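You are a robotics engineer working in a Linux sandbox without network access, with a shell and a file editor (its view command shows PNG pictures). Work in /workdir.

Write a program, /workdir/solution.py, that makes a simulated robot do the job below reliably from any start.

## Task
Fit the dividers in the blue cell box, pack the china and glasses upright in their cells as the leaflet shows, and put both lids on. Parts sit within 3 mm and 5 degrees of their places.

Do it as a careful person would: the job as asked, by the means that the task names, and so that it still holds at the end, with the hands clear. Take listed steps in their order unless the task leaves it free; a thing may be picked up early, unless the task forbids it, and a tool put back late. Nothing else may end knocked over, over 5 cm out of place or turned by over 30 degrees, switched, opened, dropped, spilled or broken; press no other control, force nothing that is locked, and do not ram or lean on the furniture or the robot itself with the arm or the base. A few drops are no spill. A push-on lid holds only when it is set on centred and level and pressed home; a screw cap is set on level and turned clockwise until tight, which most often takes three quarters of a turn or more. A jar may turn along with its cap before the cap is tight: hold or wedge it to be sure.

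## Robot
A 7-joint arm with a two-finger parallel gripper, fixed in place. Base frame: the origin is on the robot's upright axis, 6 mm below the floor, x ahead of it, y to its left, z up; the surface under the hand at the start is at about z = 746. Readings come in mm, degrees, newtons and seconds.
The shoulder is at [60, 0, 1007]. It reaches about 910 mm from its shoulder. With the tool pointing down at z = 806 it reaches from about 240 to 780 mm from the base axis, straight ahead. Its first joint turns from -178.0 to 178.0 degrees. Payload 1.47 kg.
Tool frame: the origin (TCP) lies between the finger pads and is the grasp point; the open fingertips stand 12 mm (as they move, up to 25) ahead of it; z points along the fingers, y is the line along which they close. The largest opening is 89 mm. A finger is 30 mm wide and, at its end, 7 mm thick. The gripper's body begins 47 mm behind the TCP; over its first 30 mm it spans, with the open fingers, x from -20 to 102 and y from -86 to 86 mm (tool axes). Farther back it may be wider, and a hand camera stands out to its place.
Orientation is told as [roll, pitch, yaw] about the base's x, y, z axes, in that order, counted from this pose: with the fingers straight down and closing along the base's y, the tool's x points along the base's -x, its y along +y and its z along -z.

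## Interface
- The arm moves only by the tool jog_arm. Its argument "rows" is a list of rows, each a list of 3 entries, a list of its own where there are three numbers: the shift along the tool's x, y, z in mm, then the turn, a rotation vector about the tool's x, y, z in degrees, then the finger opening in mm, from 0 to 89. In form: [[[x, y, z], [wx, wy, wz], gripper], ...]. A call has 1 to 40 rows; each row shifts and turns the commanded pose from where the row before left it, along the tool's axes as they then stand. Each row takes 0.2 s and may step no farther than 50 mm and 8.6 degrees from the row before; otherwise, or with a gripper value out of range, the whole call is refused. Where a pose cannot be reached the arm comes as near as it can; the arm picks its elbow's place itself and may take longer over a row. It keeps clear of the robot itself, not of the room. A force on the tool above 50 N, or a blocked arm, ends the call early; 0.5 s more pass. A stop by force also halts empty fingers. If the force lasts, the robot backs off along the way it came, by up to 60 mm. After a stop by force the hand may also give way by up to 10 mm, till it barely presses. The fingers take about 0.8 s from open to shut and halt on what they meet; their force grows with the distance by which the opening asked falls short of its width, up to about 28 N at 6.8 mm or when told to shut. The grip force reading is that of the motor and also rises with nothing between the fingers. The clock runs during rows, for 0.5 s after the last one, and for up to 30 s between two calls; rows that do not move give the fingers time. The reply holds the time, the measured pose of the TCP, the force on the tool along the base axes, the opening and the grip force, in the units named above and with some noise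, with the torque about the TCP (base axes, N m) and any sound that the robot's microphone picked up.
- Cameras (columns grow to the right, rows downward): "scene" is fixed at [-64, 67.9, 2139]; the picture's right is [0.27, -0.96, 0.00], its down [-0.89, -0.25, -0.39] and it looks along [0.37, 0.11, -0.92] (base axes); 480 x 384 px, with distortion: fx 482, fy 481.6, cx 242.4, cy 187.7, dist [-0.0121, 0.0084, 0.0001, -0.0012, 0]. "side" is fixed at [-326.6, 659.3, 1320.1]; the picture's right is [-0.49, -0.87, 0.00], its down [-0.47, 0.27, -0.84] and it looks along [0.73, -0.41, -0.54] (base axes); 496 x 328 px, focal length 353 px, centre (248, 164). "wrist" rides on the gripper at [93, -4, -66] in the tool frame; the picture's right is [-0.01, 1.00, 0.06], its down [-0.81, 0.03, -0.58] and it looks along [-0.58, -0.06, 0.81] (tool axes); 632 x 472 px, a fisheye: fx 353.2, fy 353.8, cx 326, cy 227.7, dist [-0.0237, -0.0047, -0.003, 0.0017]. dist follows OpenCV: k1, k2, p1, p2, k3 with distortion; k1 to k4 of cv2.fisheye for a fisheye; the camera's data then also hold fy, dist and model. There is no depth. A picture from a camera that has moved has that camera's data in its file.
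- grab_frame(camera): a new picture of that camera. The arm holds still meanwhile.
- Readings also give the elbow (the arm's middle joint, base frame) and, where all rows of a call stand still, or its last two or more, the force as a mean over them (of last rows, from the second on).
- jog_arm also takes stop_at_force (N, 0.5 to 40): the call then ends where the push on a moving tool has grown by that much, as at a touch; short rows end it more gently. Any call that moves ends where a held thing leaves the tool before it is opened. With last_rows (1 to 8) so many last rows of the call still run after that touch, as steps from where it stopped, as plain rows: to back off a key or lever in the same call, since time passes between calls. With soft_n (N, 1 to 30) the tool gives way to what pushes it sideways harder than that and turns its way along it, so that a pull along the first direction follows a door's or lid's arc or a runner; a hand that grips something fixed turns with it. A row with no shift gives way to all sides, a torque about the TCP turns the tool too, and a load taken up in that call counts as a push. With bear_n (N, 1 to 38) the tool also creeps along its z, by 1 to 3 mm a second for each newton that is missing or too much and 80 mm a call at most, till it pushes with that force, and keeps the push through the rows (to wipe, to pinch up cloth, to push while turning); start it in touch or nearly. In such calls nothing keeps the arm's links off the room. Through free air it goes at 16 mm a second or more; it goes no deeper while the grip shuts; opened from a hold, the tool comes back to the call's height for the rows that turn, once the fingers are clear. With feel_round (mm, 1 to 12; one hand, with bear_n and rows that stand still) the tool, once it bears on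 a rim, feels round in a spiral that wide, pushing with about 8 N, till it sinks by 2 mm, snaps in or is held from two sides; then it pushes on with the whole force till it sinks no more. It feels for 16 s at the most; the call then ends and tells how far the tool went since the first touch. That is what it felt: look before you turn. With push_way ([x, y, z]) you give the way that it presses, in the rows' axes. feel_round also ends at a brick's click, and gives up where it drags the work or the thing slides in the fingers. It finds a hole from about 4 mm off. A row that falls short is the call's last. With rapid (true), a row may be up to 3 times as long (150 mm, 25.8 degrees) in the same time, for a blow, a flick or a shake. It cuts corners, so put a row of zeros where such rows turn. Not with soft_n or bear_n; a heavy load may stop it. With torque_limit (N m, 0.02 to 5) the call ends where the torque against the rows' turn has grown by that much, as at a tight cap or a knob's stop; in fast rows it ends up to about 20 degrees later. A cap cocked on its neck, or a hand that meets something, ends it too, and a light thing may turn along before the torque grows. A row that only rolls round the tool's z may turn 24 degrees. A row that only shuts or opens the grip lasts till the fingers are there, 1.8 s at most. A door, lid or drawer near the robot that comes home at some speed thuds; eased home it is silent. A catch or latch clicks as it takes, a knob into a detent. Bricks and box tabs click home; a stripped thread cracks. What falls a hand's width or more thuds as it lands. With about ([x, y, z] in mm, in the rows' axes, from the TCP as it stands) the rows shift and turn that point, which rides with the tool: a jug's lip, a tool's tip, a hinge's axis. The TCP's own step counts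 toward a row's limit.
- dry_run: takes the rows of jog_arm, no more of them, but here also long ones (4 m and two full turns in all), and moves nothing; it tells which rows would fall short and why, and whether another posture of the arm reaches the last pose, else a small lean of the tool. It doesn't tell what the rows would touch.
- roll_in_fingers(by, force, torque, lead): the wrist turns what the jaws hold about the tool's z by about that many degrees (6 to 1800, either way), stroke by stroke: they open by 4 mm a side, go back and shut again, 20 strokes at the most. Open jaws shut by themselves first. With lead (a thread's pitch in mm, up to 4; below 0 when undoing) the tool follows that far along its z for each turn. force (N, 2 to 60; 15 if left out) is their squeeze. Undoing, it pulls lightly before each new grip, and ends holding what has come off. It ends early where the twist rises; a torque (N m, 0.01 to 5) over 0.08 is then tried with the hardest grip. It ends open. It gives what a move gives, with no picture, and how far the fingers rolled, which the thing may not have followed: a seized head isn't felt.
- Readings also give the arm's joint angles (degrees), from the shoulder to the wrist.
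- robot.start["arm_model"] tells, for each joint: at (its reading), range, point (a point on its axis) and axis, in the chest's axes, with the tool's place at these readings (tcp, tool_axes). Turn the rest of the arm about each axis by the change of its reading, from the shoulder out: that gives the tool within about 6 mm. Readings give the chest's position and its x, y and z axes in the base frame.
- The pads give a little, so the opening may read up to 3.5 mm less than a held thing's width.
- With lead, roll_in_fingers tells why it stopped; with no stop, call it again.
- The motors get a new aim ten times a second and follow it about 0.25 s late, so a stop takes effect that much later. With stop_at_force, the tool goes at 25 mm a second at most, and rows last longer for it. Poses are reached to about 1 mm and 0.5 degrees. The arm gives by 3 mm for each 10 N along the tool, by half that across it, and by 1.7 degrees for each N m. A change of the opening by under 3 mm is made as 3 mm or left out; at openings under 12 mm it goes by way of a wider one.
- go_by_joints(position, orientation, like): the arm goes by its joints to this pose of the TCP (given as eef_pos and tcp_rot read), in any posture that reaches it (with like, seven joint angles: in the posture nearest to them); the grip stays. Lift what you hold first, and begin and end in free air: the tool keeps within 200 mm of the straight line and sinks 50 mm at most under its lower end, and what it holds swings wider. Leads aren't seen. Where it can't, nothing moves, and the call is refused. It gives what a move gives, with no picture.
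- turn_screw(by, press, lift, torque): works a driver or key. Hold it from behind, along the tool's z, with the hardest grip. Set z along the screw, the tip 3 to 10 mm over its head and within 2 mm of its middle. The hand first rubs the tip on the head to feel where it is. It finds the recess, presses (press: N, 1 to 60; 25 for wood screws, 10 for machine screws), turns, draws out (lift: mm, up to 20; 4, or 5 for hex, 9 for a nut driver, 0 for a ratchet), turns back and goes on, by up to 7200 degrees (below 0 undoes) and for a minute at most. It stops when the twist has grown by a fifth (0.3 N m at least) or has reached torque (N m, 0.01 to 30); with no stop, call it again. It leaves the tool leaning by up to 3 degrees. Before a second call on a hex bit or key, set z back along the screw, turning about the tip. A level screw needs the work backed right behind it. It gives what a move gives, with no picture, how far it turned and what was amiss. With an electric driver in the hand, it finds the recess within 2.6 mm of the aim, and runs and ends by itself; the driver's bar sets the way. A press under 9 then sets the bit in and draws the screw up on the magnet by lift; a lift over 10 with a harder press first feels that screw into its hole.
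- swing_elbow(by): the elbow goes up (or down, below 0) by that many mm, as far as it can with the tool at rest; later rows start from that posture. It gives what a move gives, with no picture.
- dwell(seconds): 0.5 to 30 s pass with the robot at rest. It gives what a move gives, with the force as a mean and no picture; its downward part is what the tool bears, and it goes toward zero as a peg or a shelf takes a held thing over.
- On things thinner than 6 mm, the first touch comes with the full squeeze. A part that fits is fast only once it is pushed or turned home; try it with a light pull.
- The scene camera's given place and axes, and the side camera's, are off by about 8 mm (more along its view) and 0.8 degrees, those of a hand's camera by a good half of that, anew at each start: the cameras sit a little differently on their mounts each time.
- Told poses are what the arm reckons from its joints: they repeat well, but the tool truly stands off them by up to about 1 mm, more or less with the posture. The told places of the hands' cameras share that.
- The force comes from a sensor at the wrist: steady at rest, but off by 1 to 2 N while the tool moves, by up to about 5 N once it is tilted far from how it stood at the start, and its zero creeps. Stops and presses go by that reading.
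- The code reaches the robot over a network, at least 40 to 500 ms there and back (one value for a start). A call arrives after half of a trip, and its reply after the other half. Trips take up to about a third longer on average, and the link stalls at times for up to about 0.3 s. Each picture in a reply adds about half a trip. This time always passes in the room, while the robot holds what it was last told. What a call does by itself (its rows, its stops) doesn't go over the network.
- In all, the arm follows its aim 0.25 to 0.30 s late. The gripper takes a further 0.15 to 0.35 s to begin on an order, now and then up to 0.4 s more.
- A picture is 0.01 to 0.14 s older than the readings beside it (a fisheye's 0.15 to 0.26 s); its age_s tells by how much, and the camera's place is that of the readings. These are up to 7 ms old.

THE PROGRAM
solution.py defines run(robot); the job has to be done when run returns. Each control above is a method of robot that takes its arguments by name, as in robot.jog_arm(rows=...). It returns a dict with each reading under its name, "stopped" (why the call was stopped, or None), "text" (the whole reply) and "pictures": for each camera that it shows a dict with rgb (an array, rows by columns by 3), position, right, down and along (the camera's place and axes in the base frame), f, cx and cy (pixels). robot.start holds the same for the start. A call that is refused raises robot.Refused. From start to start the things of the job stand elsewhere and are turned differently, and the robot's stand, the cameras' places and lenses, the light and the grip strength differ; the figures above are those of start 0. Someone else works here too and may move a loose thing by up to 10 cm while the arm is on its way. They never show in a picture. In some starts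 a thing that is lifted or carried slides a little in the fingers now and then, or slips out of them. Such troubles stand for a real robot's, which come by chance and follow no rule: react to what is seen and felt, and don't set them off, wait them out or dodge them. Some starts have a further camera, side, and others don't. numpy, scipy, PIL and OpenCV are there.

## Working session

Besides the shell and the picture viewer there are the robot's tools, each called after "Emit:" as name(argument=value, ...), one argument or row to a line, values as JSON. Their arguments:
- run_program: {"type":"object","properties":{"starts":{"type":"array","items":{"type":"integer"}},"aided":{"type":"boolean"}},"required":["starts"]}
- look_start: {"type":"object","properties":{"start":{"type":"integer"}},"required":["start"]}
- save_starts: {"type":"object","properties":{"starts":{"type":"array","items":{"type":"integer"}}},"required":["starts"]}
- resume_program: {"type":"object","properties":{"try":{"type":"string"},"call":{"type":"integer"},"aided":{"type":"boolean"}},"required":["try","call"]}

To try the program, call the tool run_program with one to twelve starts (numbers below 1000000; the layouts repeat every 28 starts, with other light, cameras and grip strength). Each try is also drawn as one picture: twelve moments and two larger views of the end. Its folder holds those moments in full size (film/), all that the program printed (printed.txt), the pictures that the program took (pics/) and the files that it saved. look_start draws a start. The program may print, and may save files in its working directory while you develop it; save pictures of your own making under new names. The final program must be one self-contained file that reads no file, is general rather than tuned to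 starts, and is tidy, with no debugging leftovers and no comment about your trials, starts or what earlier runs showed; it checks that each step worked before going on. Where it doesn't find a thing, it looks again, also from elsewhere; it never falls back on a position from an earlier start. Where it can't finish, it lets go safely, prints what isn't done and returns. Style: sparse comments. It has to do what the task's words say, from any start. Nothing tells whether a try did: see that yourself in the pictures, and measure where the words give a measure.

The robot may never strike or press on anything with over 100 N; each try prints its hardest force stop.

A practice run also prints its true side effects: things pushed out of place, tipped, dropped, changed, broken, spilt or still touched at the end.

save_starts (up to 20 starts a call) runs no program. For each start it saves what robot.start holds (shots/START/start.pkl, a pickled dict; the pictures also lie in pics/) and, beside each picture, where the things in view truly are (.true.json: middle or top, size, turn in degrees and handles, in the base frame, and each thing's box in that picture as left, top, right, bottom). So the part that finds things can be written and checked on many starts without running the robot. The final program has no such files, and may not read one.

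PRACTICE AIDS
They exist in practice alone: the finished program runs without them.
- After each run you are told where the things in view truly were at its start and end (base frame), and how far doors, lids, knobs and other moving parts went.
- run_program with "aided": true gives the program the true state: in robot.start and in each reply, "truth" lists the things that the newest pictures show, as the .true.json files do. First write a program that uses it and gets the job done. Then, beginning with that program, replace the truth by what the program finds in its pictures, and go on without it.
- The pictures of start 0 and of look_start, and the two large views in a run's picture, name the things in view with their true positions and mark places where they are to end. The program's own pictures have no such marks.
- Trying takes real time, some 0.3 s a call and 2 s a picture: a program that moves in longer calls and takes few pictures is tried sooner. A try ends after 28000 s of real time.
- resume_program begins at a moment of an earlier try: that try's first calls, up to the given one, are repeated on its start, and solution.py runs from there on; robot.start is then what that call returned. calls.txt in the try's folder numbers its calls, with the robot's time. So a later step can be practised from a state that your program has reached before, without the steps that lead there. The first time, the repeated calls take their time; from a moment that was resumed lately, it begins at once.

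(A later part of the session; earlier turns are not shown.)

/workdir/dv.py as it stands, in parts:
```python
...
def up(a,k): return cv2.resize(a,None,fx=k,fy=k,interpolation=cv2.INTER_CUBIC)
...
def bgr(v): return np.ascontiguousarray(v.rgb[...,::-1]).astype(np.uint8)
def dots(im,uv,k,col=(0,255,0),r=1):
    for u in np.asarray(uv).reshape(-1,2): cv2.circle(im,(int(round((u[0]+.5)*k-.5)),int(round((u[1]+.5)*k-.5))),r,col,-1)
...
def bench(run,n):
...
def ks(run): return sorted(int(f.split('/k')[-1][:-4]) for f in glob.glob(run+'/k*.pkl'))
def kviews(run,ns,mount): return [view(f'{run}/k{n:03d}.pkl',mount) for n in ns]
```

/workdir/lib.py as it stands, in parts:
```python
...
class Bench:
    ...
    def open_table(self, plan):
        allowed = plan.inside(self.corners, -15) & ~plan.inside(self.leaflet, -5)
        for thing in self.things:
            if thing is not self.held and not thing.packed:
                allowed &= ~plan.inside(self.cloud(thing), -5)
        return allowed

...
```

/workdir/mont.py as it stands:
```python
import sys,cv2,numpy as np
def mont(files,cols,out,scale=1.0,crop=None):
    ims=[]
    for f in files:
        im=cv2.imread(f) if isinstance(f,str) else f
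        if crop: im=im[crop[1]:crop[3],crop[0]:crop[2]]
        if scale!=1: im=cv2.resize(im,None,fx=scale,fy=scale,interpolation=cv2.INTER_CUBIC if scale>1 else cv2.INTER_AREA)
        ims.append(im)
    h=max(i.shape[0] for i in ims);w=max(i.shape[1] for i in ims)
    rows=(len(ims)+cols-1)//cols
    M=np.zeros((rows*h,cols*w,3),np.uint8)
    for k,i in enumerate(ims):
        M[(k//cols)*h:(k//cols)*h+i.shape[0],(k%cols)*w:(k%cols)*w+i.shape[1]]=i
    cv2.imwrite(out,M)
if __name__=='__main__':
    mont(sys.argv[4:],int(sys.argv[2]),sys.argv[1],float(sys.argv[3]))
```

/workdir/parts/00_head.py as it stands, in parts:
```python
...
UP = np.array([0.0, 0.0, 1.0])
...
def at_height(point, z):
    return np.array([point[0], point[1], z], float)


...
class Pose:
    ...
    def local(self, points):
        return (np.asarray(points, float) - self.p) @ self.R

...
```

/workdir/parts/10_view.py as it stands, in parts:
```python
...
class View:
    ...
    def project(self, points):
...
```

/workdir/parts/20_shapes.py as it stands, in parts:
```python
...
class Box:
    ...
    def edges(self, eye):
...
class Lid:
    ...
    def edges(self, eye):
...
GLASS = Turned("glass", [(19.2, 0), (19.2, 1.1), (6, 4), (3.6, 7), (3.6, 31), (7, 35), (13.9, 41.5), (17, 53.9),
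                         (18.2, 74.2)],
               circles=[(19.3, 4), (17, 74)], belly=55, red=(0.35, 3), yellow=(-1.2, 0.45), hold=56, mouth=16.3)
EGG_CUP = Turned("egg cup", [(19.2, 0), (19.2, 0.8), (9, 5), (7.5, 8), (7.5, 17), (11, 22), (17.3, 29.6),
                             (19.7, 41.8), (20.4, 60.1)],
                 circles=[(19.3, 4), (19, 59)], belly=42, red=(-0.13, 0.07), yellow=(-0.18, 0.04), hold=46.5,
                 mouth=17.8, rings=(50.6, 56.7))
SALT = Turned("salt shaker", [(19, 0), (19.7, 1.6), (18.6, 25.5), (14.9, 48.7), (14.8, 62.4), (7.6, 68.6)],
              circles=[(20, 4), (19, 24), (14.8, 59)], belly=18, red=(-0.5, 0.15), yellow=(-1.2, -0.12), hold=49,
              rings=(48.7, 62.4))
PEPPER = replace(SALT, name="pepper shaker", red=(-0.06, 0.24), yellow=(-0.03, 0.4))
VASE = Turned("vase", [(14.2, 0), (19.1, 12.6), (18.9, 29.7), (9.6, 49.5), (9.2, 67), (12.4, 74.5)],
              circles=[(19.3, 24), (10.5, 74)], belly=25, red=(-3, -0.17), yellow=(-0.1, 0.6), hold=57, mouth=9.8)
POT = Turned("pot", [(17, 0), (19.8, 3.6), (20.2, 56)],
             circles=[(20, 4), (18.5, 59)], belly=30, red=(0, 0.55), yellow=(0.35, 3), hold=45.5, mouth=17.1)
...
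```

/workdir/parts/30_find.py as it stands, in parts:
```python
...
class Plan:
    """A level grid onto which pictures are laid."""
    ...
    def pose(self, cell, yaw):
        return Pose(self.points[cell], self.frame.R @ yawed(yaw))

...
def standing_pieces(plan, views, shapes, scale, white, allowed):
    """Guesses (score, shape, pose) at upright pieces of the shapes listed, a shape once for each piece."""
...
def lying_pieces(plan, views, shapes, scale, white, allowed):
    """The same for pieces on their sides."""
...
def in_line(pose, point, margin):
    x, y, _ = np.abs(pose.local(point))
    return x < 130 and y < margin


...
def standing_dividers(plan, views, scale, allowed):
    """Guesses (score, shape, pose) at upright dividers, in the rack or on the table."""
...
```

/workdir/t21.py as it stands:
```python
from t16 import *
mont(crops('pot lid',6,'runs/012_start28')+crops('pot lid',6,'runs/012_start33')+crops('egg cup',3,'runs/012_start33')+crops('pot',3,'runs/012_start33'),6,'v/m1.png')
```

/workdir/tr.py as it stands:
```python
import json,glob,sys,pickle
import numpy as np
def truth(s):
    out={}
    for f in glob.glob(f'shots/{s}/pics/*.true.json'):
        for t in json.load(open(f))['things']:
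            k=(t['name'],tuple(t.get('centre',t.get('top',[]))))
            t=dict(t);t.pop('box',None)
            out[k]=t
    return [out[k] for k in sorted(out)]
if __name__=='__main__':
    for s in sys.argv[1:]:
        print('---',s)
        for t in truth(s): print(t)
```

```bash
cd /workdir && cat parts/70*.py; echo ------; cat dbg_tail.py dbg_run.py; echo -----; cat dv.py; cat build.sh mk.sh mv.sh ed.py
```

```text
class Above:
    """The part of a shape's outline that lies over a height."""

    def __init__(self, shape, z):
        self.shape, self.z = shape, z

    def edges(self, eye):
        edges = self.shape.edges(eye)
        return edges[edges.points[:, 2] > self.z]


    pass


class Packer(Bench):
    def goal(self, seat):
        return self.box.pose @ Pose(seat.p * self.scale, seat.R)

    def unhidden(self, view, thing):
        """The view without the china that may stand in front of the thing."""
        distance = np.inf if not isinstance(thing.shape, Turned) else apart(view.pose.p, thing.pose.p)
        return view.without(self.cloud(other) for other in self.things if other is not thing and (
            other is self.held or isinstance(other.shape, Turned) and apart(view.pose.p, other.pose.p) < min(distance - 5, 300)))

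    def choose_grip(self, thing, goal):
        arm, shape = self.arm, thing.shape
        clouds = self.neighbours(thing, thing.pose.p)
        best = np.inf, None
        for cost, hand in sorted(shape.grips(thing.pose, self.scale, bearing(thing.pose.p - arm.shoulder)), key=lambda o: o[0]):
            grip = hand.inverse() @ thing.pose
            if cost < best[0] and arm.reaches(self.raised(hand, grip, shape), hand):
                cost += self.crowding(hand, shape.width * self.scale + GAPE, clouds)
                if cost < best[0] and (isinstance(shape, Turned) or self.choose_turn(thing, grip, goal) is not None):
                    best = cost, hand
        return best

    def choose_turn(self, thing, grip, goal):
        clouds = self.neighbours(thing, goal.p)
        options = []
        for angle in thing.shape.turns:
            hand = goal.nudged([0, 0, 0, 0, 0, angle]) @ grip.inverse()
            cost = self.crowding(hand, self.release_gap(thing), clouds) + abs(self.arm.polar(hand)[3] - 180) / 30
            options.append((cost, angle, hand))
        for cost, angle, hand in sorted(options, key=lambda option: option[0]):
            if cost < np.inf and self.arm.reaches(hand, self.raised(hand, grip, thing.shape)):
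                return angle
        return None

    def release_gap(self, thing):
        return max(thing.shape.width * self.scale + 6, 14)

    def sight(self, thing, view):
        view = self.unhidden(view, thing)
        give = [4, 4, 1, 0, 0, 0] if isinstance(thing.shape, Turned) else [1, 3, 0, 0, 0, 1]
        found = fit([view], thing.shape, thing.pose, self.scale, give, (5, 4, 3, 2, 2))
        note("sight", thing.shape.name, found.pose.p, thing.pose.local(found.pose.p), found.pose.yaw - thing.pose.yaw, found.quality, found.seen)
        if found.quality < 0.35:
            raise Gone
        thing.pose = found.pose

    def pick(self, thing, goal):
        arm, shape = self.arm, thing.shape
        cost, hand = self.choose_grip(thing, goal)
        if hand is None:
            raise Trouble(f"the {shape.name} cannot be gripped where it is")
        note("grip", shape.name, cost, arm.polar(hand))
        if isinstance(shape, Turned):
            thing.pose = Pose(thing.pose.p, yawed(hand_yaw(hand)))
        grip = hand.inverse() @ thing.pose
        self.sight(thing, self.look_from(self.raised(hand)))
        hand = thing.pose @ grip.inverse()
        arm.move(self.raised(hand), opening=shape.width * self.scale + GAPE, rest=4)
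        arm.move(hand, step=5, stop_at_force=5)
        self.sight(thing, arm.look())
        arm.fingers(0)
        if arm.gap < shape.width * self.scale - 4.5 or arm.gap < 0.7:
            arm.fingers(self.release_gap(thing))
            raise Gone
        view = arm.look()
        self.sight(thing, view)
        self.held, self.grip = thing, arm.pose.inverse() @ thing.pose
        note("closed", arm.gap, shape.width * self.scale, self.grip.p, turn_of(self.grip.R @ HAND_DOWN), arm.force)
        self.check_hold(view)
        arm.move(arm.aim.shifted(UP * 25), self.raised(arm.aim, self.grip, shape), step=20)
        self.check_hold(arm.look())

    def check_hold(self, view):
        thing = self.held
        pose = self.arm.pose @ self.grip
        give = [4, 2, 4, 2, 5, 0] if isinstance(thing.shape, Turned) else [2, 2, 2, 0, 2, 2]
        found = fit([view], thing.shape, pose, self.scale, give, (8, 6, 4, 3, 2, 2))
        note("hold", pose.local(found.pose.p), turn_of(pose.R.T @ found.pose.R), found.quality, found.seen, self.arm.gap, self.arm.force)
        if self.arm.gap < 0.7:
            note("SLIPPED", self.arm.stopped)
            thing.pose, self.held = pose, None
            raise Gone
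        if norm(pose.local(found.pose.p)) > 4.5 or norm(turn_of(pose.R.T @ found.pose.R)) > 3:
            note("SLID")
            self.grip = self.arm.pose.inverse() @ found.pose

    def check_box(self, view):
        box = self.box
        found = fit([self.unhidden(view, box)], box.shape, box.pose, self.scale, [4, 4, 1, 0, 0, 2], (7, 5, 3, 2, 2))
        note("box", box.pose.local(found.pose.p), found.pose.yaw - box.pose.yaw, found.quality, found.seen)
        if found.quality > 0.65:
            box.pose = found.pose

    def lower(self, target, force):
        arm = self.arm
        arm.move(target.shifted(-UP * 6), step=3, stop_at_force=force)
        note("lowered", arm.pose.p - target.p, arm.force, bool(arm.stopped))
        return arm.pose.p[2] - target.p[2]

    def let_go(self):
        arm, thing = self.arm, self.held
        thing.pose = arm.pose @ self.grip
        arm.fingers(self.release_gap(thing))
        self.held = None
        arm.move(arm.aim.shifted(UP * 25), self.raised(arm.aim.shifted(UP * 50)), step=15)

    def free_spot(self, thing):
        plan = self.whole_plan(5)
        room = cv2.distanceTransform((self.open_table(plan) & plan.inside(self.corners, 0)).astype(np.uint8), cv2.DIST_L2, 5) * plan.cell
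        radius = norm((plan.points - self.arm.shoulder)[..., :2])
        score = np.minimum(room, 75) - np.maximum(abs(radius - 570) - 70, 0) - norm(plan.points - thing.pose.p) / 50
        return plan.points[np.unravel_index(np.argmax(score), score.shape)]

    def set_down(self, thing):
        goal = Pose(self.free_spot(thing), np.eye(3))
        angle = self.choose_turn(thing, self.grip, goal)
        goal = goal.nudged([0, 0, 0, 0, 0, angle])
        self.travel((goal @ self.grip.inverse()).shifted(UP * 15))
        self.check_hold(self.arm.look())
        self.lower(goal @ self.grip.inverse(), 3)
        self.let_go()
        thing.pose = goal

    def place(self, thing, seat, angle):
        arm, shape = self.arm, thing.shape
        seat = seat.nudged([0, 0, 0, 0, 0, angle])
        self.travel(self.raised(self.goal(seat) @ self.grip.inverse(), self.grip, shape))
        entry = UP * (max(Box.height - seat.p[2], 6) * self.scale + 7)
        for _ in range(2):
            view = arm.look()
            self.check_hold(view)
            self.check_box(view)
            target = self.goal(seat) @ self.grip.inverse()
            arm.move(target.shifted(entry), step=20, rest=1)
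        self.lower(target, 3 if isinstance(shape, Turned) else 10)
        arm.look()
        self.let_go()
        thing.packed = True
        self.box.shape.open_grooves = False
        arm.fingers(89)
        view = arm.look()
        self.check_box(view)
        if isinstance(shape, Turned):
            found = fit([self.unhidden(view, thing)], Above(shape, Box.height - 3 - seat.p[2]), self.goal(seat), self.scale, [4, 4, 1, 0, 0, 0])
            note("placed", self.goal(seat).local(found.pose.p), found.quality)
        thing.pose = self.goal(seat)

    def pack(self, shape, seat):
        for _ in range(5):
            loose = [thing for thing in self.things if thing.shape is shape and not thing.packed]
            if not loose:
                return note("NOT FOUND", shape.name)
            thing = min(loose, key=lambda thing: self.choose_grip(thing, self.goal(seat))[0])
            try:
                self.pick(thing, self.goal(seat))
                angle = self.choose_turn(thing, self.grip, self.goal(seat))
                if angle is not None:
                    return self.place(thing, seat, angle)
                note("REGRASP")
                self.set_down(thing)
            except Gone:
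                note("GONE", shape.name)
                self.search(thing)
            except Trouble as trouble:
                return note("TROUBLE", trouble)


def run(robot):
    packer = Packer(robot)
    packer.survey()
    for shape, seat in STEPS:
        packer.pack(shape, seat)
    box = packer.box
    for way in ((250, 35, 290), (180, 40, 300), (110, 35, 290)):
        pose = packer.arm.eye_on(box.pose(UP * 60), *way)
        if packer.arm.reaches(pose):
            packer.arm.move(packer.arm.aim.shifted(UP * 60))
            packer.look_from(pose)
------

import pickle
def note(*a):
    def f(x):
        if isinstance(x,(float,np.floating)): return f'{x:.2f}'
        if isinstance(x,np.ndarray): return '['+' '.join(f'{v:.1f}' for v in x.ravel())+']'
        return str(x)
    with open('log.txt','a') as o: o.write(f'#{_n[0]} '+' '.join(map(f,a))+'\n')
_n=[0]
def _look(self):
    p=dict(self.robot.grab_frame(camera='wrist')['pictures']['wrist']); _n[0]+=1
    p.update(eef=self.reply['eef_pos'],rot=self.reply['tcp_rot'],gap=self.gap,q=self.joints,mount=self.mount)
    b=_bench[0]
    p['state']=dict(scale=b.scale,level=b.level,white=b.white,things=[(t.shape.name,t.pose.p,t.pose.R,t.packed,t is b.held) for t in b.things],grip=b.grip and (b.grip.p,b.grip.R),corners=b.corners,leaflet=b.leaflet)
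    pickle.dump(p,open(f'k{_n[0]:03d}.pkl','wb'))
    return View(p,self.mount,self.pose,self.gap)
Arm.look=_look
_bench=[None]; _init=Bench.__init__
def _binit(self,robot): _bench[0]=self; _init(self,robot)
Bench.__init__=_binit
_rd=Arm._read
def _read(self,reply):
    _rd(self,reply)
    if reply is not self.robot.start: _n[0]+=1
    with open('moves.txt','a') as o: o.write(f"#{_n[0]} t={reply['t']} {reply['eef_pos']} {reply['tcp_rot']} F={self.force.round(1).tolist()} T={reply['wrist_torque']} gap={self.gap} gf={reply['grip_force']} q={self.joints.round().tolist()} {reply['stopped'] or ''} {[l for l in reply['text'].splitlines() if 'sound' in l or 'heard' in l or 'short' in l] or ''}\n")
Arm._read=_read
_run=run
def run(robot):
    pickle.dump(robot.start, open('start.pkl', 'wb'))
    _run(robot)
    for l in open('log.txt'):
        if any(w in l for w in ('GONE','SLI','NOT F','TROUBLE','REGRASP','WARN')): print(l.rstrip()[:150])
-----
import sys,pickle,glob,json,time; sys.path.insert(0,'/workdir')
from lib import *
from mont import mont
np.set_printoptions(precision=2,suppress=True,linewidth=200)
def ld(f): return pickle.load(open(f,'rb'))
def up(a,k): return cv2.resize(a,None,fx=k,fy=k,interpolation=cv2.INTER_CUBIC)
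def rot_of(rpy): return Rotation.from_euler('xyz',rpy,degrees=True).as_matrix()@HAND_DOWN
def view(f,mount=None,gap=89):
    p=ld(f); v=View(p,mount,Pose(np.array(p['eef']),rot_of(p['rot'])),p.get('gap',gap)); v.name=f.split('/')[-1]; return v
def bgr(v): return np.ascontiguousarray(v.rgb[...,::-1]).astype(np.uint8)
def dots(im,uv,k,col=(0,255,0),r=1):
    for u in np.asarray(uv).reshape(-1,2): cv2.circle(im,(int(round((u[0]+.5)*k-.5)),int(round((u[1]+.5)*k-.5))),r,col,-1)
def ortho(v,pose,xr,yr,res):
    X,Y=np.meshgrid(np.arange(xr[0],xr[1],res),np.arange(yr[1],yr[0],-res))
    uv=v.project(pose(np.stack([X,Y,0*X],-1))).astype(np.float32)
    return cv2.remap(bgr(v),uv,None,cv2.INTER_CUBIC)
def grid(im,xr,yr,res,st=10):
    o=im.copy()
    for x in range(int(np.ceil(xr[0]/st))*st,int(xr[1]),st):
        c=int(round((x-xr[0])/res)); cv2.line(o,(c,0),(c,im.shape[0]),(255,255,0),1)
    for y in range(int(np.ceil(yr[0]/st))*st,int(yr[1]),st):
        c=int(round((yr[1]-y)/res)); cv2.line(o,(0,c),(im.shape[1],c),(255,255,0),1)
    o=cv2.addWeighted(o,.35,im,.65,0)
    for x in range(int(np.ceil(xr[0]/st))*st,int(xr[1]),st): cv2.putText(o,str(x),(int((x-xr[0])/res)+1,12),0,.4,(0,0,255),1)
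    for y in range(int(np.ceil(yr[0]/st))*st,int(yr[1]),st): cv2.putText(o,str(y),(1,int((yr[1]-y)/res)-2),0,.4,(0,0,255),1)
    return o
def rays(v,uv):
    n=(np.asarray(uv,float)-v.centre)/v.focal; r=norm(n)+1e-12; t=r.copy(); k=v.dist
    for _ in range(8):
        t2=t*t; t=r/(1+t2*(k[0]+t2*(k[1]+t2*(k[2]+t2*k[3]))))
    return np.concatenate([n*(np.sin(t)/r)[...,None],np.cos(t)[...,None]],-1)@v.pose.R.T
import os
from tr import truth
SH=np.array([60.,0,1007])
def load(s,run=None):
    r=run or sorted(glob.glob(f'runs/*_start{s}/c1.pkl'))[-1][:-7]
    V=[view(f) for f in sorted(glob.glob(r+'/s[0-9].pkl'))]; C=[view(f) for f in sorted(glob.glob(r+'/[cf][0-9].pkl'))]
    if not os.path.exists(r+'/cal.pkl'):
        p,R,sc=ld(r+'/box.pkl')
        f=fit(C+sorted(V,key=lambda v:apart(v.pose.p,p))[:3],Box(),Pose(p,R),sc,[10,10,10,0,0,3],(10,7,5,3,2,2,2),0.05,np.zeros(6))
        pickle.dump((f.pose.p,f.pose.R,f.scale,f.mount,f.quality),open(r+'/cal.pkl','wb'))
    p,R,sc,m,q=ld(r+'/cal.pkl')
    for v in V+C: v.remount(m); v.mask_gripper()
    B=Pose(p,R)
    if B.local(SH)[1]>0: B=Pose(B.p,B.R@yawed(180))
    return V,C,Fit(B,sc,m,q,1)
class Plot:
    def __init__(s,xr,yr,w=600,h=600,st=0.5):
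        s.xr,s.yr,s.w,s.h=xr,yr,w,h; s.im=np.full((h,w,3),255,np.uint8)
        for x in np.arange(np.ceil(xr[0]/st)*st,xr[1],st): cv2.line(s.im,s.xy(x,yr[0]),s.xy(x,yr[1]),(220,)*3); cv2.putText(s.im,f'{x:g}',(s.xy(x,0)[0],h-3),0,.4,(0,0,0))
        for y in np.arange(np.ceil(yr[0]/st)*st,yr[1],st): cv2.line(s.im,s.xy(xr[0],y),s.xy(xr[1],y),(220,)*3); cv2.putText(s.im,f'{y:g}',(0,s.xy(0,y)[1]),0,.4,(0,0,0))
    def xy(s,x,y): return int((x-s.xr[0])/(s.xr[1]-s.xr[0])*s.w),int((s.yr[1]-y)/(s.yr[1]-s.yr[0])*s.h)
    def plot(s,x,y,m='.',color=(200,0,200)):
        if m=='.': cv2.circle(s.im,s.xy(x,y),2,color,-1)
        else: cv2.drawMarker(s.im,s.xy(x,y),color,cv2.MARKER_TILTED_CROSS if m=='x' else cv2.MARKER_SQUARE,7)
SHAPES={s.name:s for s in (Box(),LID,LONG,SHORT,GLASS,EGG_CUP,SALT,PEPPER,VASE,POT,POT_LID)}
def kview(run,n):
    n=min(ks(run),key=lambda k:abs(k-int(n)))
    f=f'{run}/k{int(n):03d}.pkl'; p=ld(f); v=view(f,p['mount']); v.state=p['state']; return v
def overlay(v,k=1):
    im=up(bgr(v),k); st=v.state
    for name,p,R,packed,held in st['things']:
        P=v.hand@Pose(*st['grip']) if held else Pose(p,R)
        if norm(P.p-v.pose.p)>520: continue
        e=SHAPES[name].edges(P.local(v.pose.p)/st['scale'])
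        dots(im,v.project(P(e.points*st['scale'])),k,(0,0,255) if held else (0,255,0),0 if k<1.5 else 1)
    if st['leaflet'] is not None: dots(im,v.project(st['leaflet']),k,(255,0,255),0)
    cv2.putText(im,v.name[1:-4],(5,im.shape[0]-8),0,.7,(0,255,255),2)
    return im
import lib
lib.note=print
class FakeRobot:
    def __init__(s,run): s.start=ld(run+'/start.pkl')
def bench(run,n):
    b=(lib.Packer if hasattr(lib,'Packer') else Bench)(FakeRobot(run)); v=kview(run,n); st=v.state
    b.scale,b.level,b.white,b.corners,b.leaflet=[st[k] for k in ('scale','level','white','corners','leaflet')]
    for name,p,R,packed,held in st['things']:
        b.things.append(Thing(SHAPES[name],Pose(p,R),packed))
        if held: b.held=b.things[-1]; b.grip=Pose(*st['grip'])
    b.box=b.things[0]; b.arm.mount=ld(f'{run}/{v.name}')['mount']; b.arm.pose=b.arm.aim=v.hand; b.arm.gap=v.gap
    first,last=table_span(View(b.robot.start['pictures']['scene']),SH); b.azimuth=(first+last)/2
    return b
def ks(run): return sorted(int(f.split('/k')[-1][:-4]) for f in glob.glob(run+'/k*.pkl'))
def kviews(run,ns,mount): return [view(f'{run}/k{n:03d}.pkl',mount) for n in ns]
#!/bin/bash
cd /workdir; cat parts/*.py > ${1:-lib.py}
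#!/bin/bash
cd /workdir; ./build.sh; cat lib.py dbg_tail.py dbg_run.py > solution.py; python3 -c "import solution"
#!/bin/bash
# mv.sh run a b : merged log
r=$(ls -d /workdir/runs/*$1 | tail -1)
cat $r/moves.txt $r/log.txt | awk -v a=$2 -v b=$3 '{n=substr($1,2)+0; if(n>=a&&n<=b) print n" "$0}' | sort -s -n -k1,1 | cut -d' ' -f2- | sed 's/the force on the tool changed by as much as was asked.*/TOUCH/; s/; the commanded.*//; s/\.0,/,/g; s/, /,/g; s/stopped in //' | cut -c1-${4:-200}

def sub(p,*pairs):
    s=open(p).read()
    for a,b in zip(pairs[::2],pairs[1::2]):
        assert s.count(a)==1,(p,a,s.count(a))
        s=s.replace(a,b)
    open(p,'w').write(s)
def cut(p,a,b,new):
    s=open(p).read(); i=s.index(a); j=s.index(b,i) if b else len(s)
    open(p,'w').write(s[:i]+new+s[j:])
```

```bash
cd /workdir && ./build.sh && cat t24.py | head -40; ls runs | tail -20; grep -h "short" runs/012_start*/moves.txt | cut -c1-420 | head
```

```text
from dv import *
run='runs/012_start30'
K=ks(run); n=42; k=[k for k in K if k>n][0]
b=bench(run,k); b.things=b.things[:2]; V=kviews(run,[k for k in K if k<=n],b.arm.mount)
P=[t for t in bench(run,460).things if t.shape is POT_LID][0].pose
near=sorted((v for v in V if v.sees(P(UP*7))),key=lambda v:apart(v.pose.p,P.p))[:4]
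print(fit(near,POT_LID,P,b.scale,[5,5,0,0,0,0],(5,3,2)).quality, likeness(POT_LID,near,P,b.scale,b.white), b.white, [tint_at([v],P(np.array([heading(a)*12+UP*7 for a in range(0,360,15)]))) for v in near])
plan=b.whole_plan(2)
score=np.mean([roundness(edges_at(plan,V,z*b.scale),r*b.scale/2) for r,z in POT_LID.circles],0)
print([(i,round(score[at],2)) for i,at in enumerate(peaks(score*b.open_table(plan),9,80)) if apart(plan.points[at],P.p)<8])
ims=[]
for v in near:
    x,y=v.project(P(UP*10)).astype(int); ims.append(up(cv2.copyMakeBorder(bgr(v),*[50]*4,0)[y:y+100,x:x+100],3))
v=kview(run,442); ims.append(cv2.resize(bgr(v)[100:400,180:480],(300,300)))
mont(ims,5,'v/m1.png')
009_start1
009_start10
009_start11
009_start2
009_start3
009_start4
009_start5
009_start6
009_start7
009_start8
009_start9
010_start13
010_start5
011_start0
012_start28
012_start29
012_start30
012_start31
012_start32
012_start33
#534 t=879.7 [793.2, -72.8, 969.9] [-0.2, 10.2, 163.1] F=[0.7, -0.6, 0.0] T=[0.1, 0.1, 0.02] gap=88.8 gf=0.0 q=[-5.0, 65.0, -0.0, 18.0, -2.0, 87.0, 12.0]  ['out of reach, approached as far as the arm can: row 1 (row 1: the arm is stretched; short by 6.0 mm and 0.0 degrees)']
#229 t=320.9 [105.3, 583.1, 945.4] [0.0, 12.4, -134.4] F=[-0.4, -0.1, -0.3] T=[0.03, -0.07, -0.01] gap=88.8 gf=0.1 q=[85.0, 62.0, 24.0, 26.0, 149.0, -86.0, -130.0]  ['out of reach, approached as far as the arm can: row 14 (row 14: the arm is stretched; short by 9.0 mm and 5.0 degrees)']
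#230 t=321.7 [105.3, 583.2, 945.7] [0.0, 12.5, -134.4] F=[0.0, 0.0, -0.3] T=[0.01, -0.01, -0.01] gap=88.8 gf=0.1 q=[85.0, 62.0, 24.0, 26.0, 149.0, -86.0, -130.0]  ['out of reach, approached as far as the arm can: row 1 (row 1: the arm is stretched; short by 12.0 mm and 7.0 degrees)']
```

```bash
cd /workdir && ./mv.sh 012_start33 216 236 260; cat > t25.py <<'E'
from dv import *
run='runs/012_start33'
b=bench(run,231); V=kviews(run,[225,228,231],b.arm.mount)
c=np.mean([v.pose.p for v in V],0); print(c,[v.pose.p for v in V])
g=[t for t in bench(run,219).things if t.shape is GLASS]
centre=at_height(bench(run,219).arm.pose.p,b.level)
plan=Plan(centre,220,2)
shapes=[GLASS,EGG_CUP,SALT,PEPPER,VASE,POT]
t=time.time()
allowed=b.open_table(plan)
L=sorted(lying_pieces(plan,V,shapes,b.scale,b.white,allowed),key=lambda g:-g[0]); print(time.time()-t)
for s,sh,p in L[:10]: print(round(s,2),sh.name,p.p,p.R[:,2])
S=sorted(standing_pieces(plan,V,shapes,b.scale,b.white,allowed),key=lambda g:-g[0]); print(time.time()-t)
for s,sh,p in S[:6]: print(round(s,2),sh.name,p.p,p.R[:,2])
ims=[]
for v in V:
    im=up(bgr(v),2); P=L[0][2]; e=L[0][1].edges(P.local(v.pose.p)/b.scale); dots(im,v.project(P(e.points*b.scale)),2)
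    x,y=(2*v.project(P(UP*35))).astype(int); ims.append(cv2.copyMakeBorder(im,*[200]*4,0)[y:y+400,x:x+400])
mont(ims,3,'v/m1.png')
E
python3 t25.py
```

```text
#216 t=301.2 [70.1,635.1,864.4] [-0.3,-0.3,-90.8] F=[0.3,-0.3,-0.0] T=[0.05,0.04,0.0] gap=48.8 gf=0.1 q=[88,38,1,80,-1,62,0.0]  
#217 t=304.0 [69.7,635.3,813.3] [0.1,0,-90.8] F=[0.1,-0.2,0.0] T=[0.04,0.03,0.0] gap=48.8 gf=0.0 q=[88,42,2,83,-1,55,1.0]  
#218 sight glass [70.4 636.5 733.3] [-1.1 0.3 0.8] 0.00 0.63 1.00
#219 t=305.8 [69.7,635.2,813.3] [0,0,-90.8] F=[0,-0.1,-0.0] T=[0.03,0.04,0.0] gap=33.7 gf=28.2 q=[88,42,2,83,-1,55,1.0]  
#220 sight glass [70.3 636.6 733.5] [-0.1 -0.1 0.2] 0.00 0.59 0.68
#220 closed 33.70 35.30 [1.4 0.5 79.8] [0.0 0.0 0.1] [0.0 -0.1 -0.0]
#220 hold [1.6 -0.0 -0.6] [0.1 -0.6 0.0] 0.62 0.68 33.70 [0.0 -0.1 -0.0]
#221 t=307.7 [70.4,634.3,913.9] [0.1,0,-90.8] F=[0.2,-0.3,-0.3] T=[0.05,0.01,-0.02] gap=0.0 gf=20.1 q=[89,35,1,77,-0,68,0.0] row 6: the held thing left the tool
#222 hold [2.6 2.4 -1.2] [1.8 0.1 0.0] 0.25 0.67 0.00 [0.2 -0.3 -0.3]
#222 SLIPPED row 6: the held thing left the tool
#222 GONE glass
#223 t=311.5 [23.2,615.5,956.8] [0,0.2,-29.8] F=[0.3,0,-0.5] T=[0.01,0.04,0.0] gap=88.8 gf=0.1 q=[84,30,13,78,-7,72,-53.0]  
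#224 t=312.5 [23.3,615.6,956.8] [0,0.2,-29.9] F=[0.3,-0.1,-0.4] T=[0.02,0.05,0.0] gap=88.8 gf=0.2 q=[84,30,13,78,-7,72,-53.0]  
#226 t=316.3 [71.3,496.4,910.2] [-0.3,49.9,-81.2] F=[1.5,-0.5,-1.6] T=[0.24,0.17,0.16] gap=88.8 gf=0.1 q=[71,-2,22,138,133,8,-137.0]  
#227 t=317.3 [71.2,496.6,910.3] [0.4,50.1,-80.7] F=[1.8,-0.6,-1.6] T=[0.24,0.21,0.2] gap=88.8 gf=0.0 q=[70,-2,22,137,135,8,-139.0]  
#229 t=320.9 [105.3,583.1,945.4] [0,12.4,-134.4] F=[-0.4,-0.1,-0.3] T=[0.03,-0.07,-0.01] gap=88.8 gf=0.1 q=[85,62,24,26,149,-86,-130.0]  ['out of reach,approached as far as the arm can: row 14 (row 14: the arm is stretched; short by 9.0 mm and 5.0 degrees)']
#230 t=321.7 [105.3,583.2,945.7] [0,12.5,-134.4] F=[0,0,-0.3] T=[0.01,-0.01,-0.01] gap=88.8 gf=0.1 q=[85,62,24,26,149,-86,-130.0]  ['out of reach,approached as far as the arm can: row 1 (row 1: the arm is stretched; short by 12.0 mm and 7.0 degrees)']
#231 missing ['glass']
#231 grip glass 0.00 [515.3 84.1 812.1 180.0 0.0 0.0 -0.0]
#232 t=324.3 [112.1,513,864.1] [0.3,0.1,-96.0] F=[0.2,-0.1,0.0] T=[0.02,0.03,-0.01] gap=88.8 gf=0.0 q=[64,50,40,70,148,-71,-159.0]  
#233 t=328.6 [113,512.3,863.9] [0,0.1,-95.9] F=[0.1,-0.1,-0.1] T=[0.02,0.02,-0.01] gap=88.8 gf=0.0 q=[86,16,-2,115,1,49,-1.0]  
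#234 t=329.6 [112.8,512.7,863.9] [0,0.1,-95.9] F=[0.2,-0.1,-0.1] T=[0.02,0.02,0.0] gap=88.8 gf=0.1 q=[86,16,-2,115,1,49,-1.0]  
#235 sight glass [113.4 512.8 732.3] [-0.1 0.6 0.8] 0.00 0.64 1.00
#236 t=331.4 [112.7,513.3,863.4] [0,0.1,-95.9] F=[0.2,-0.1,-0.2] T=[0.02,0.02,0.0] gap=48.8 gf=0.0 q=[86,16,-2,115,1,49,-1.0]  
[  55.77  604.16 1021.44] [array([ -59.06,  661.44, 1017.46]), array([  66.91,  510.23, 1021.6 ]), array([ 159.45,  640.81, 1025.26])]
4.243619203567505
0.77 glass [ 37.82 609.83 752.59] [-0.35 -0.94 -0.06]
0.75 glass [ 37.89 609.91 753.57] [-0.35 -0.94 -0.06]
0.35 pot [242.   432.59 759.82] [ 0.89  0.43 -0.15]
0.35 salt shaker [-24.48 445.53 754.53] [-0.73  0.66 -0.16]
0.33 salt shaker [-24.82 443.63 751.26] [-0.68  0.73 -0.01]
0.31 glass [ 11.29 540.91 748.53] [0.36 0.93 0.04]
0.3 glass [-17.22 508.68 750.86] [ 0.62  0.79 -0.  ]
0.3 salt shaker [-61.53 477.9  755.27] [-0.76  0.62 -0.19]
0.29 glass [ 11.45 540.76 750.68] [0.36 0.93 0.02]
0.29 pepper shaker [-24.48 445.53 754.53] [-0.73  0.66 -0.16]
5.044959545135498
0.27 salt shaker [249.57 453.6  731.46] [0. 0. 1.]
0.22 salt shaker [-142.22  535.4   731.46] [0. 0. 1.]
0.2 salt shaker [-46.   454.45 731.46] [0. 0. 1.]
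0.19 pepper shaker [ -9.47 497.65 731.46] [0. 0. 1.]
0.18 egg cup [279.11 614.63 731.46] [0. 0. 1.]
0.18 vase [ 20.81 553.46 731.46] [0. 0. 1.]
```

View /workdir/v/m1.png

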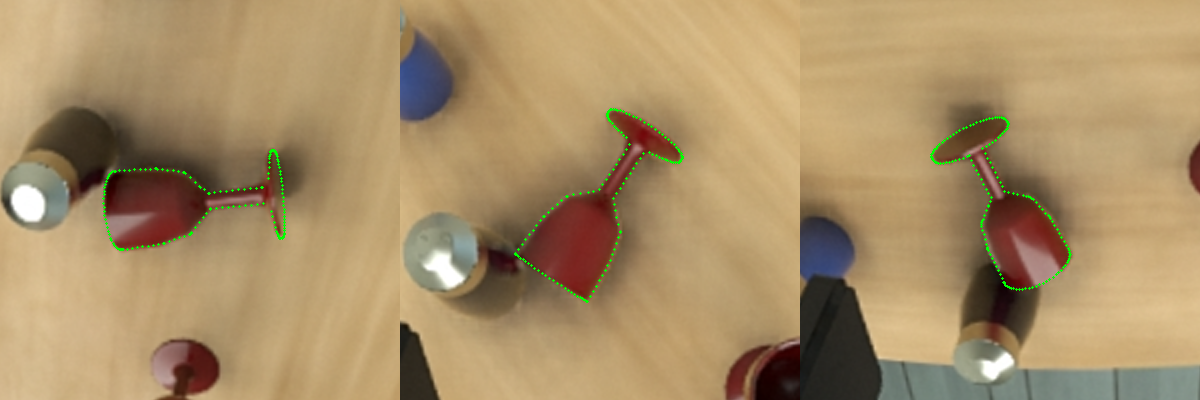

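```bash
cd /workdir && cat > t26.py <<'E'
from dv import *
import re
for s in range(28,34):
    run=f'runs/012_start{s}'
    L=[l for l in open(run+'/log.txt') if ' divider ' in l and l.split()[1]=='divider']
    if not L: continue
    n=int(L[0].split()[0][1:]); K=[k for k in ks(run) if k<=n][-3:]
    b=bench(run,n); V=kviews(run,K,b.arm.mount)
    centre=at_height(V[1].pose.p,b.level); plan=Plan(centre,220,1)
    t=time.time()
    G=sorted(standing_dividers(plan,V,b.scale,b.open_table(plan)),key=lambda g:-g[0])
    got=[]
    for sc,sh,p in G:
        if not any(in_line(q,p.p,12) for _,_,q in got): got.append((sc,sh,p))
    print(s,round(time.time()-t,1),[(round(sc,2),sh.name[0],round(p.p[2]-b.level,1)) for sc,sh,p in got[:7]], 'alt',[round(max(g[0] for g in G if g[1] is not sh and in_line(p,g[2].p,12)),2) for sc,sh,p in got[:5]])
E
python3 t26.py
```

```text
28 1.1 [(np.float64(0.87), 's', np.float64(6.6)), (np.float64(0.86), 's', np.float64(6.4)), (np.float64(0.85), 'l', np.float64(6.6)), (np.float64(0.83), 's', np.float64(6.6)), (np.float64(0.78), 'l', np.float64(0.6)), (np.float64(0.34), 's', np.float64(0.2)), (np.float64(0.29), 's', np.float64(6.2))] alt [np.float64(0.41), np.float64(0.38), np.float64(0.71), np.float64(0.38), np.float64(0.62)]
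29 1.1 [(np.float64(0.82), 's', np.float64(6.6)), (np.float64(0.81), 'l', np.float64(6.4)), (np.float64(0.79), 'l', np.float64(6.6)), (np.float64(0.79), 's', np.float64(6.6)), (np.float64(0.78), 's', np.float64(6.7)), (np.float64(0.32), 's', np.float64(-0.0)), (np.float64(0.28), 's', np.float64(-0.3))] alt [np.float64(0.5), np.float64(0.57), np.float64(0.7), np.float64(0.37), np.float64(0.36)]
30 1.1 [(np.float64(0.84), 's', np.float64(6.5)), (np.float64(0.77), 'l', np.float64(6.5)), (np.float64(0.75), 's', np.float64(6.5)), (np.float64(0.75), 's', np.float64(6.4)), (np.float64(0.73), 'l', np.float64(6.5)), (np.float64(0.26), 's', np.float64(5.6)), (np.float64(0.23), 'l', np.float64(5.8))] alt [np.float64(0.41), np.float64(0.59), np.float64(0.36), np.float64(0.38), np.float64(0.6)]
31 1.1 [(np.float64(0.85), 's', np.float64(6.2)), (np.float64(0.85), 'l', np.float64(6.2)), (np.float64(0.84), 's', np.float64(6.3)), (np.float64(0.81), 's', np.float64(5.9)), (np.float64(0.72), 'l', np.float64(6.3)), (np.float64(0.39), 's', np.float64(0.3)), (np.float64(0.35), 's', np.float64(5.5))] alt [np.float64(0.38), np.float64(0.7), np.float64(0.4), np.float64(0.4), np.float64(0.58)]
32 1.1 [(np.float64(0.6), 's', np.float64(6.6)), (np.float64(0.58), 's', np.float64(6.5)), (np.float64(0.57), 's', np.float64(6.7)), (np.float64(0.56), 's', np.float64(6.5)), (np.float64(0.4), 's', np.float64(6.4)), (np.float64(0.32), 's', np.float64(-0.4)), (np.float64(0.24), 's', np.float64(1.0))] alt [np.float64(0.38), np.float64(0.46), np.float64(0.44), np.float64(0.34), np.float64(0.26)]
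33 1.1 [(np.float64(0.89), 's', np.float64(0.4)), (np.float64(0.85), 'l', np.float64(6.6)), (np.float64(0.84), 's', np.float64(6.3)), (np.float64(0.84), 's', np.float64(6.7)), (np.float64(0.77), 'l', np.float64(6.9)), (np.float64(0.35), 's', np.float64(0.2)), (np.float64(0.29), 's', np.float64(6.0))] alt [np.float64(0.42), np.float64(0.68), np.float64(0.37), np.float64(0.39), np.float64(0.66)]
```

```bash
cd /workdir && cat sh2.py; grep -h " divider " runs/012_start28/log.txt | head -6;  python3 sh2.py 2 1 012_start28:49r,52r 012_start33:52r,55r
```

```text
from dv import *
# sh2.py cols scale run:n,n,nr ...
ims=[];k=float(sys.argv[2])
for a in sys.argv[3:]:
    r,ns=a.split(':'); run=sorted(glob.glob('runs/*'+r))[-1]
    for n in ns.split(','):
        im=up(bgr(kview(run,n[:-1])),k) if n[-1]=='r' else overlay(kview(run,n),k)
        cv2.putText(im,run[5:],(5,14),0,.5,(0,255,255),1); ims.append(im)
mont(ims,int(sys.argv[1]),'v/m1.png')
#55 divider short divider [663.0 -69.1 752.2] 150.30 0.76
#55 divider short divider [687.8 -25.7 752.0] 150.25 0.74
#55 divider long divider [675.5 -47.4 752.2] 150.29 0.72
#55 divider short divider [650.6 -90.8 752.3] 150.31 0.68
#55 divider long divider [714.6 5.0 746.3] 147.40 0.60
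#55 divider short divider [713.8 -18.7 749.9] 150.27 0.08
```

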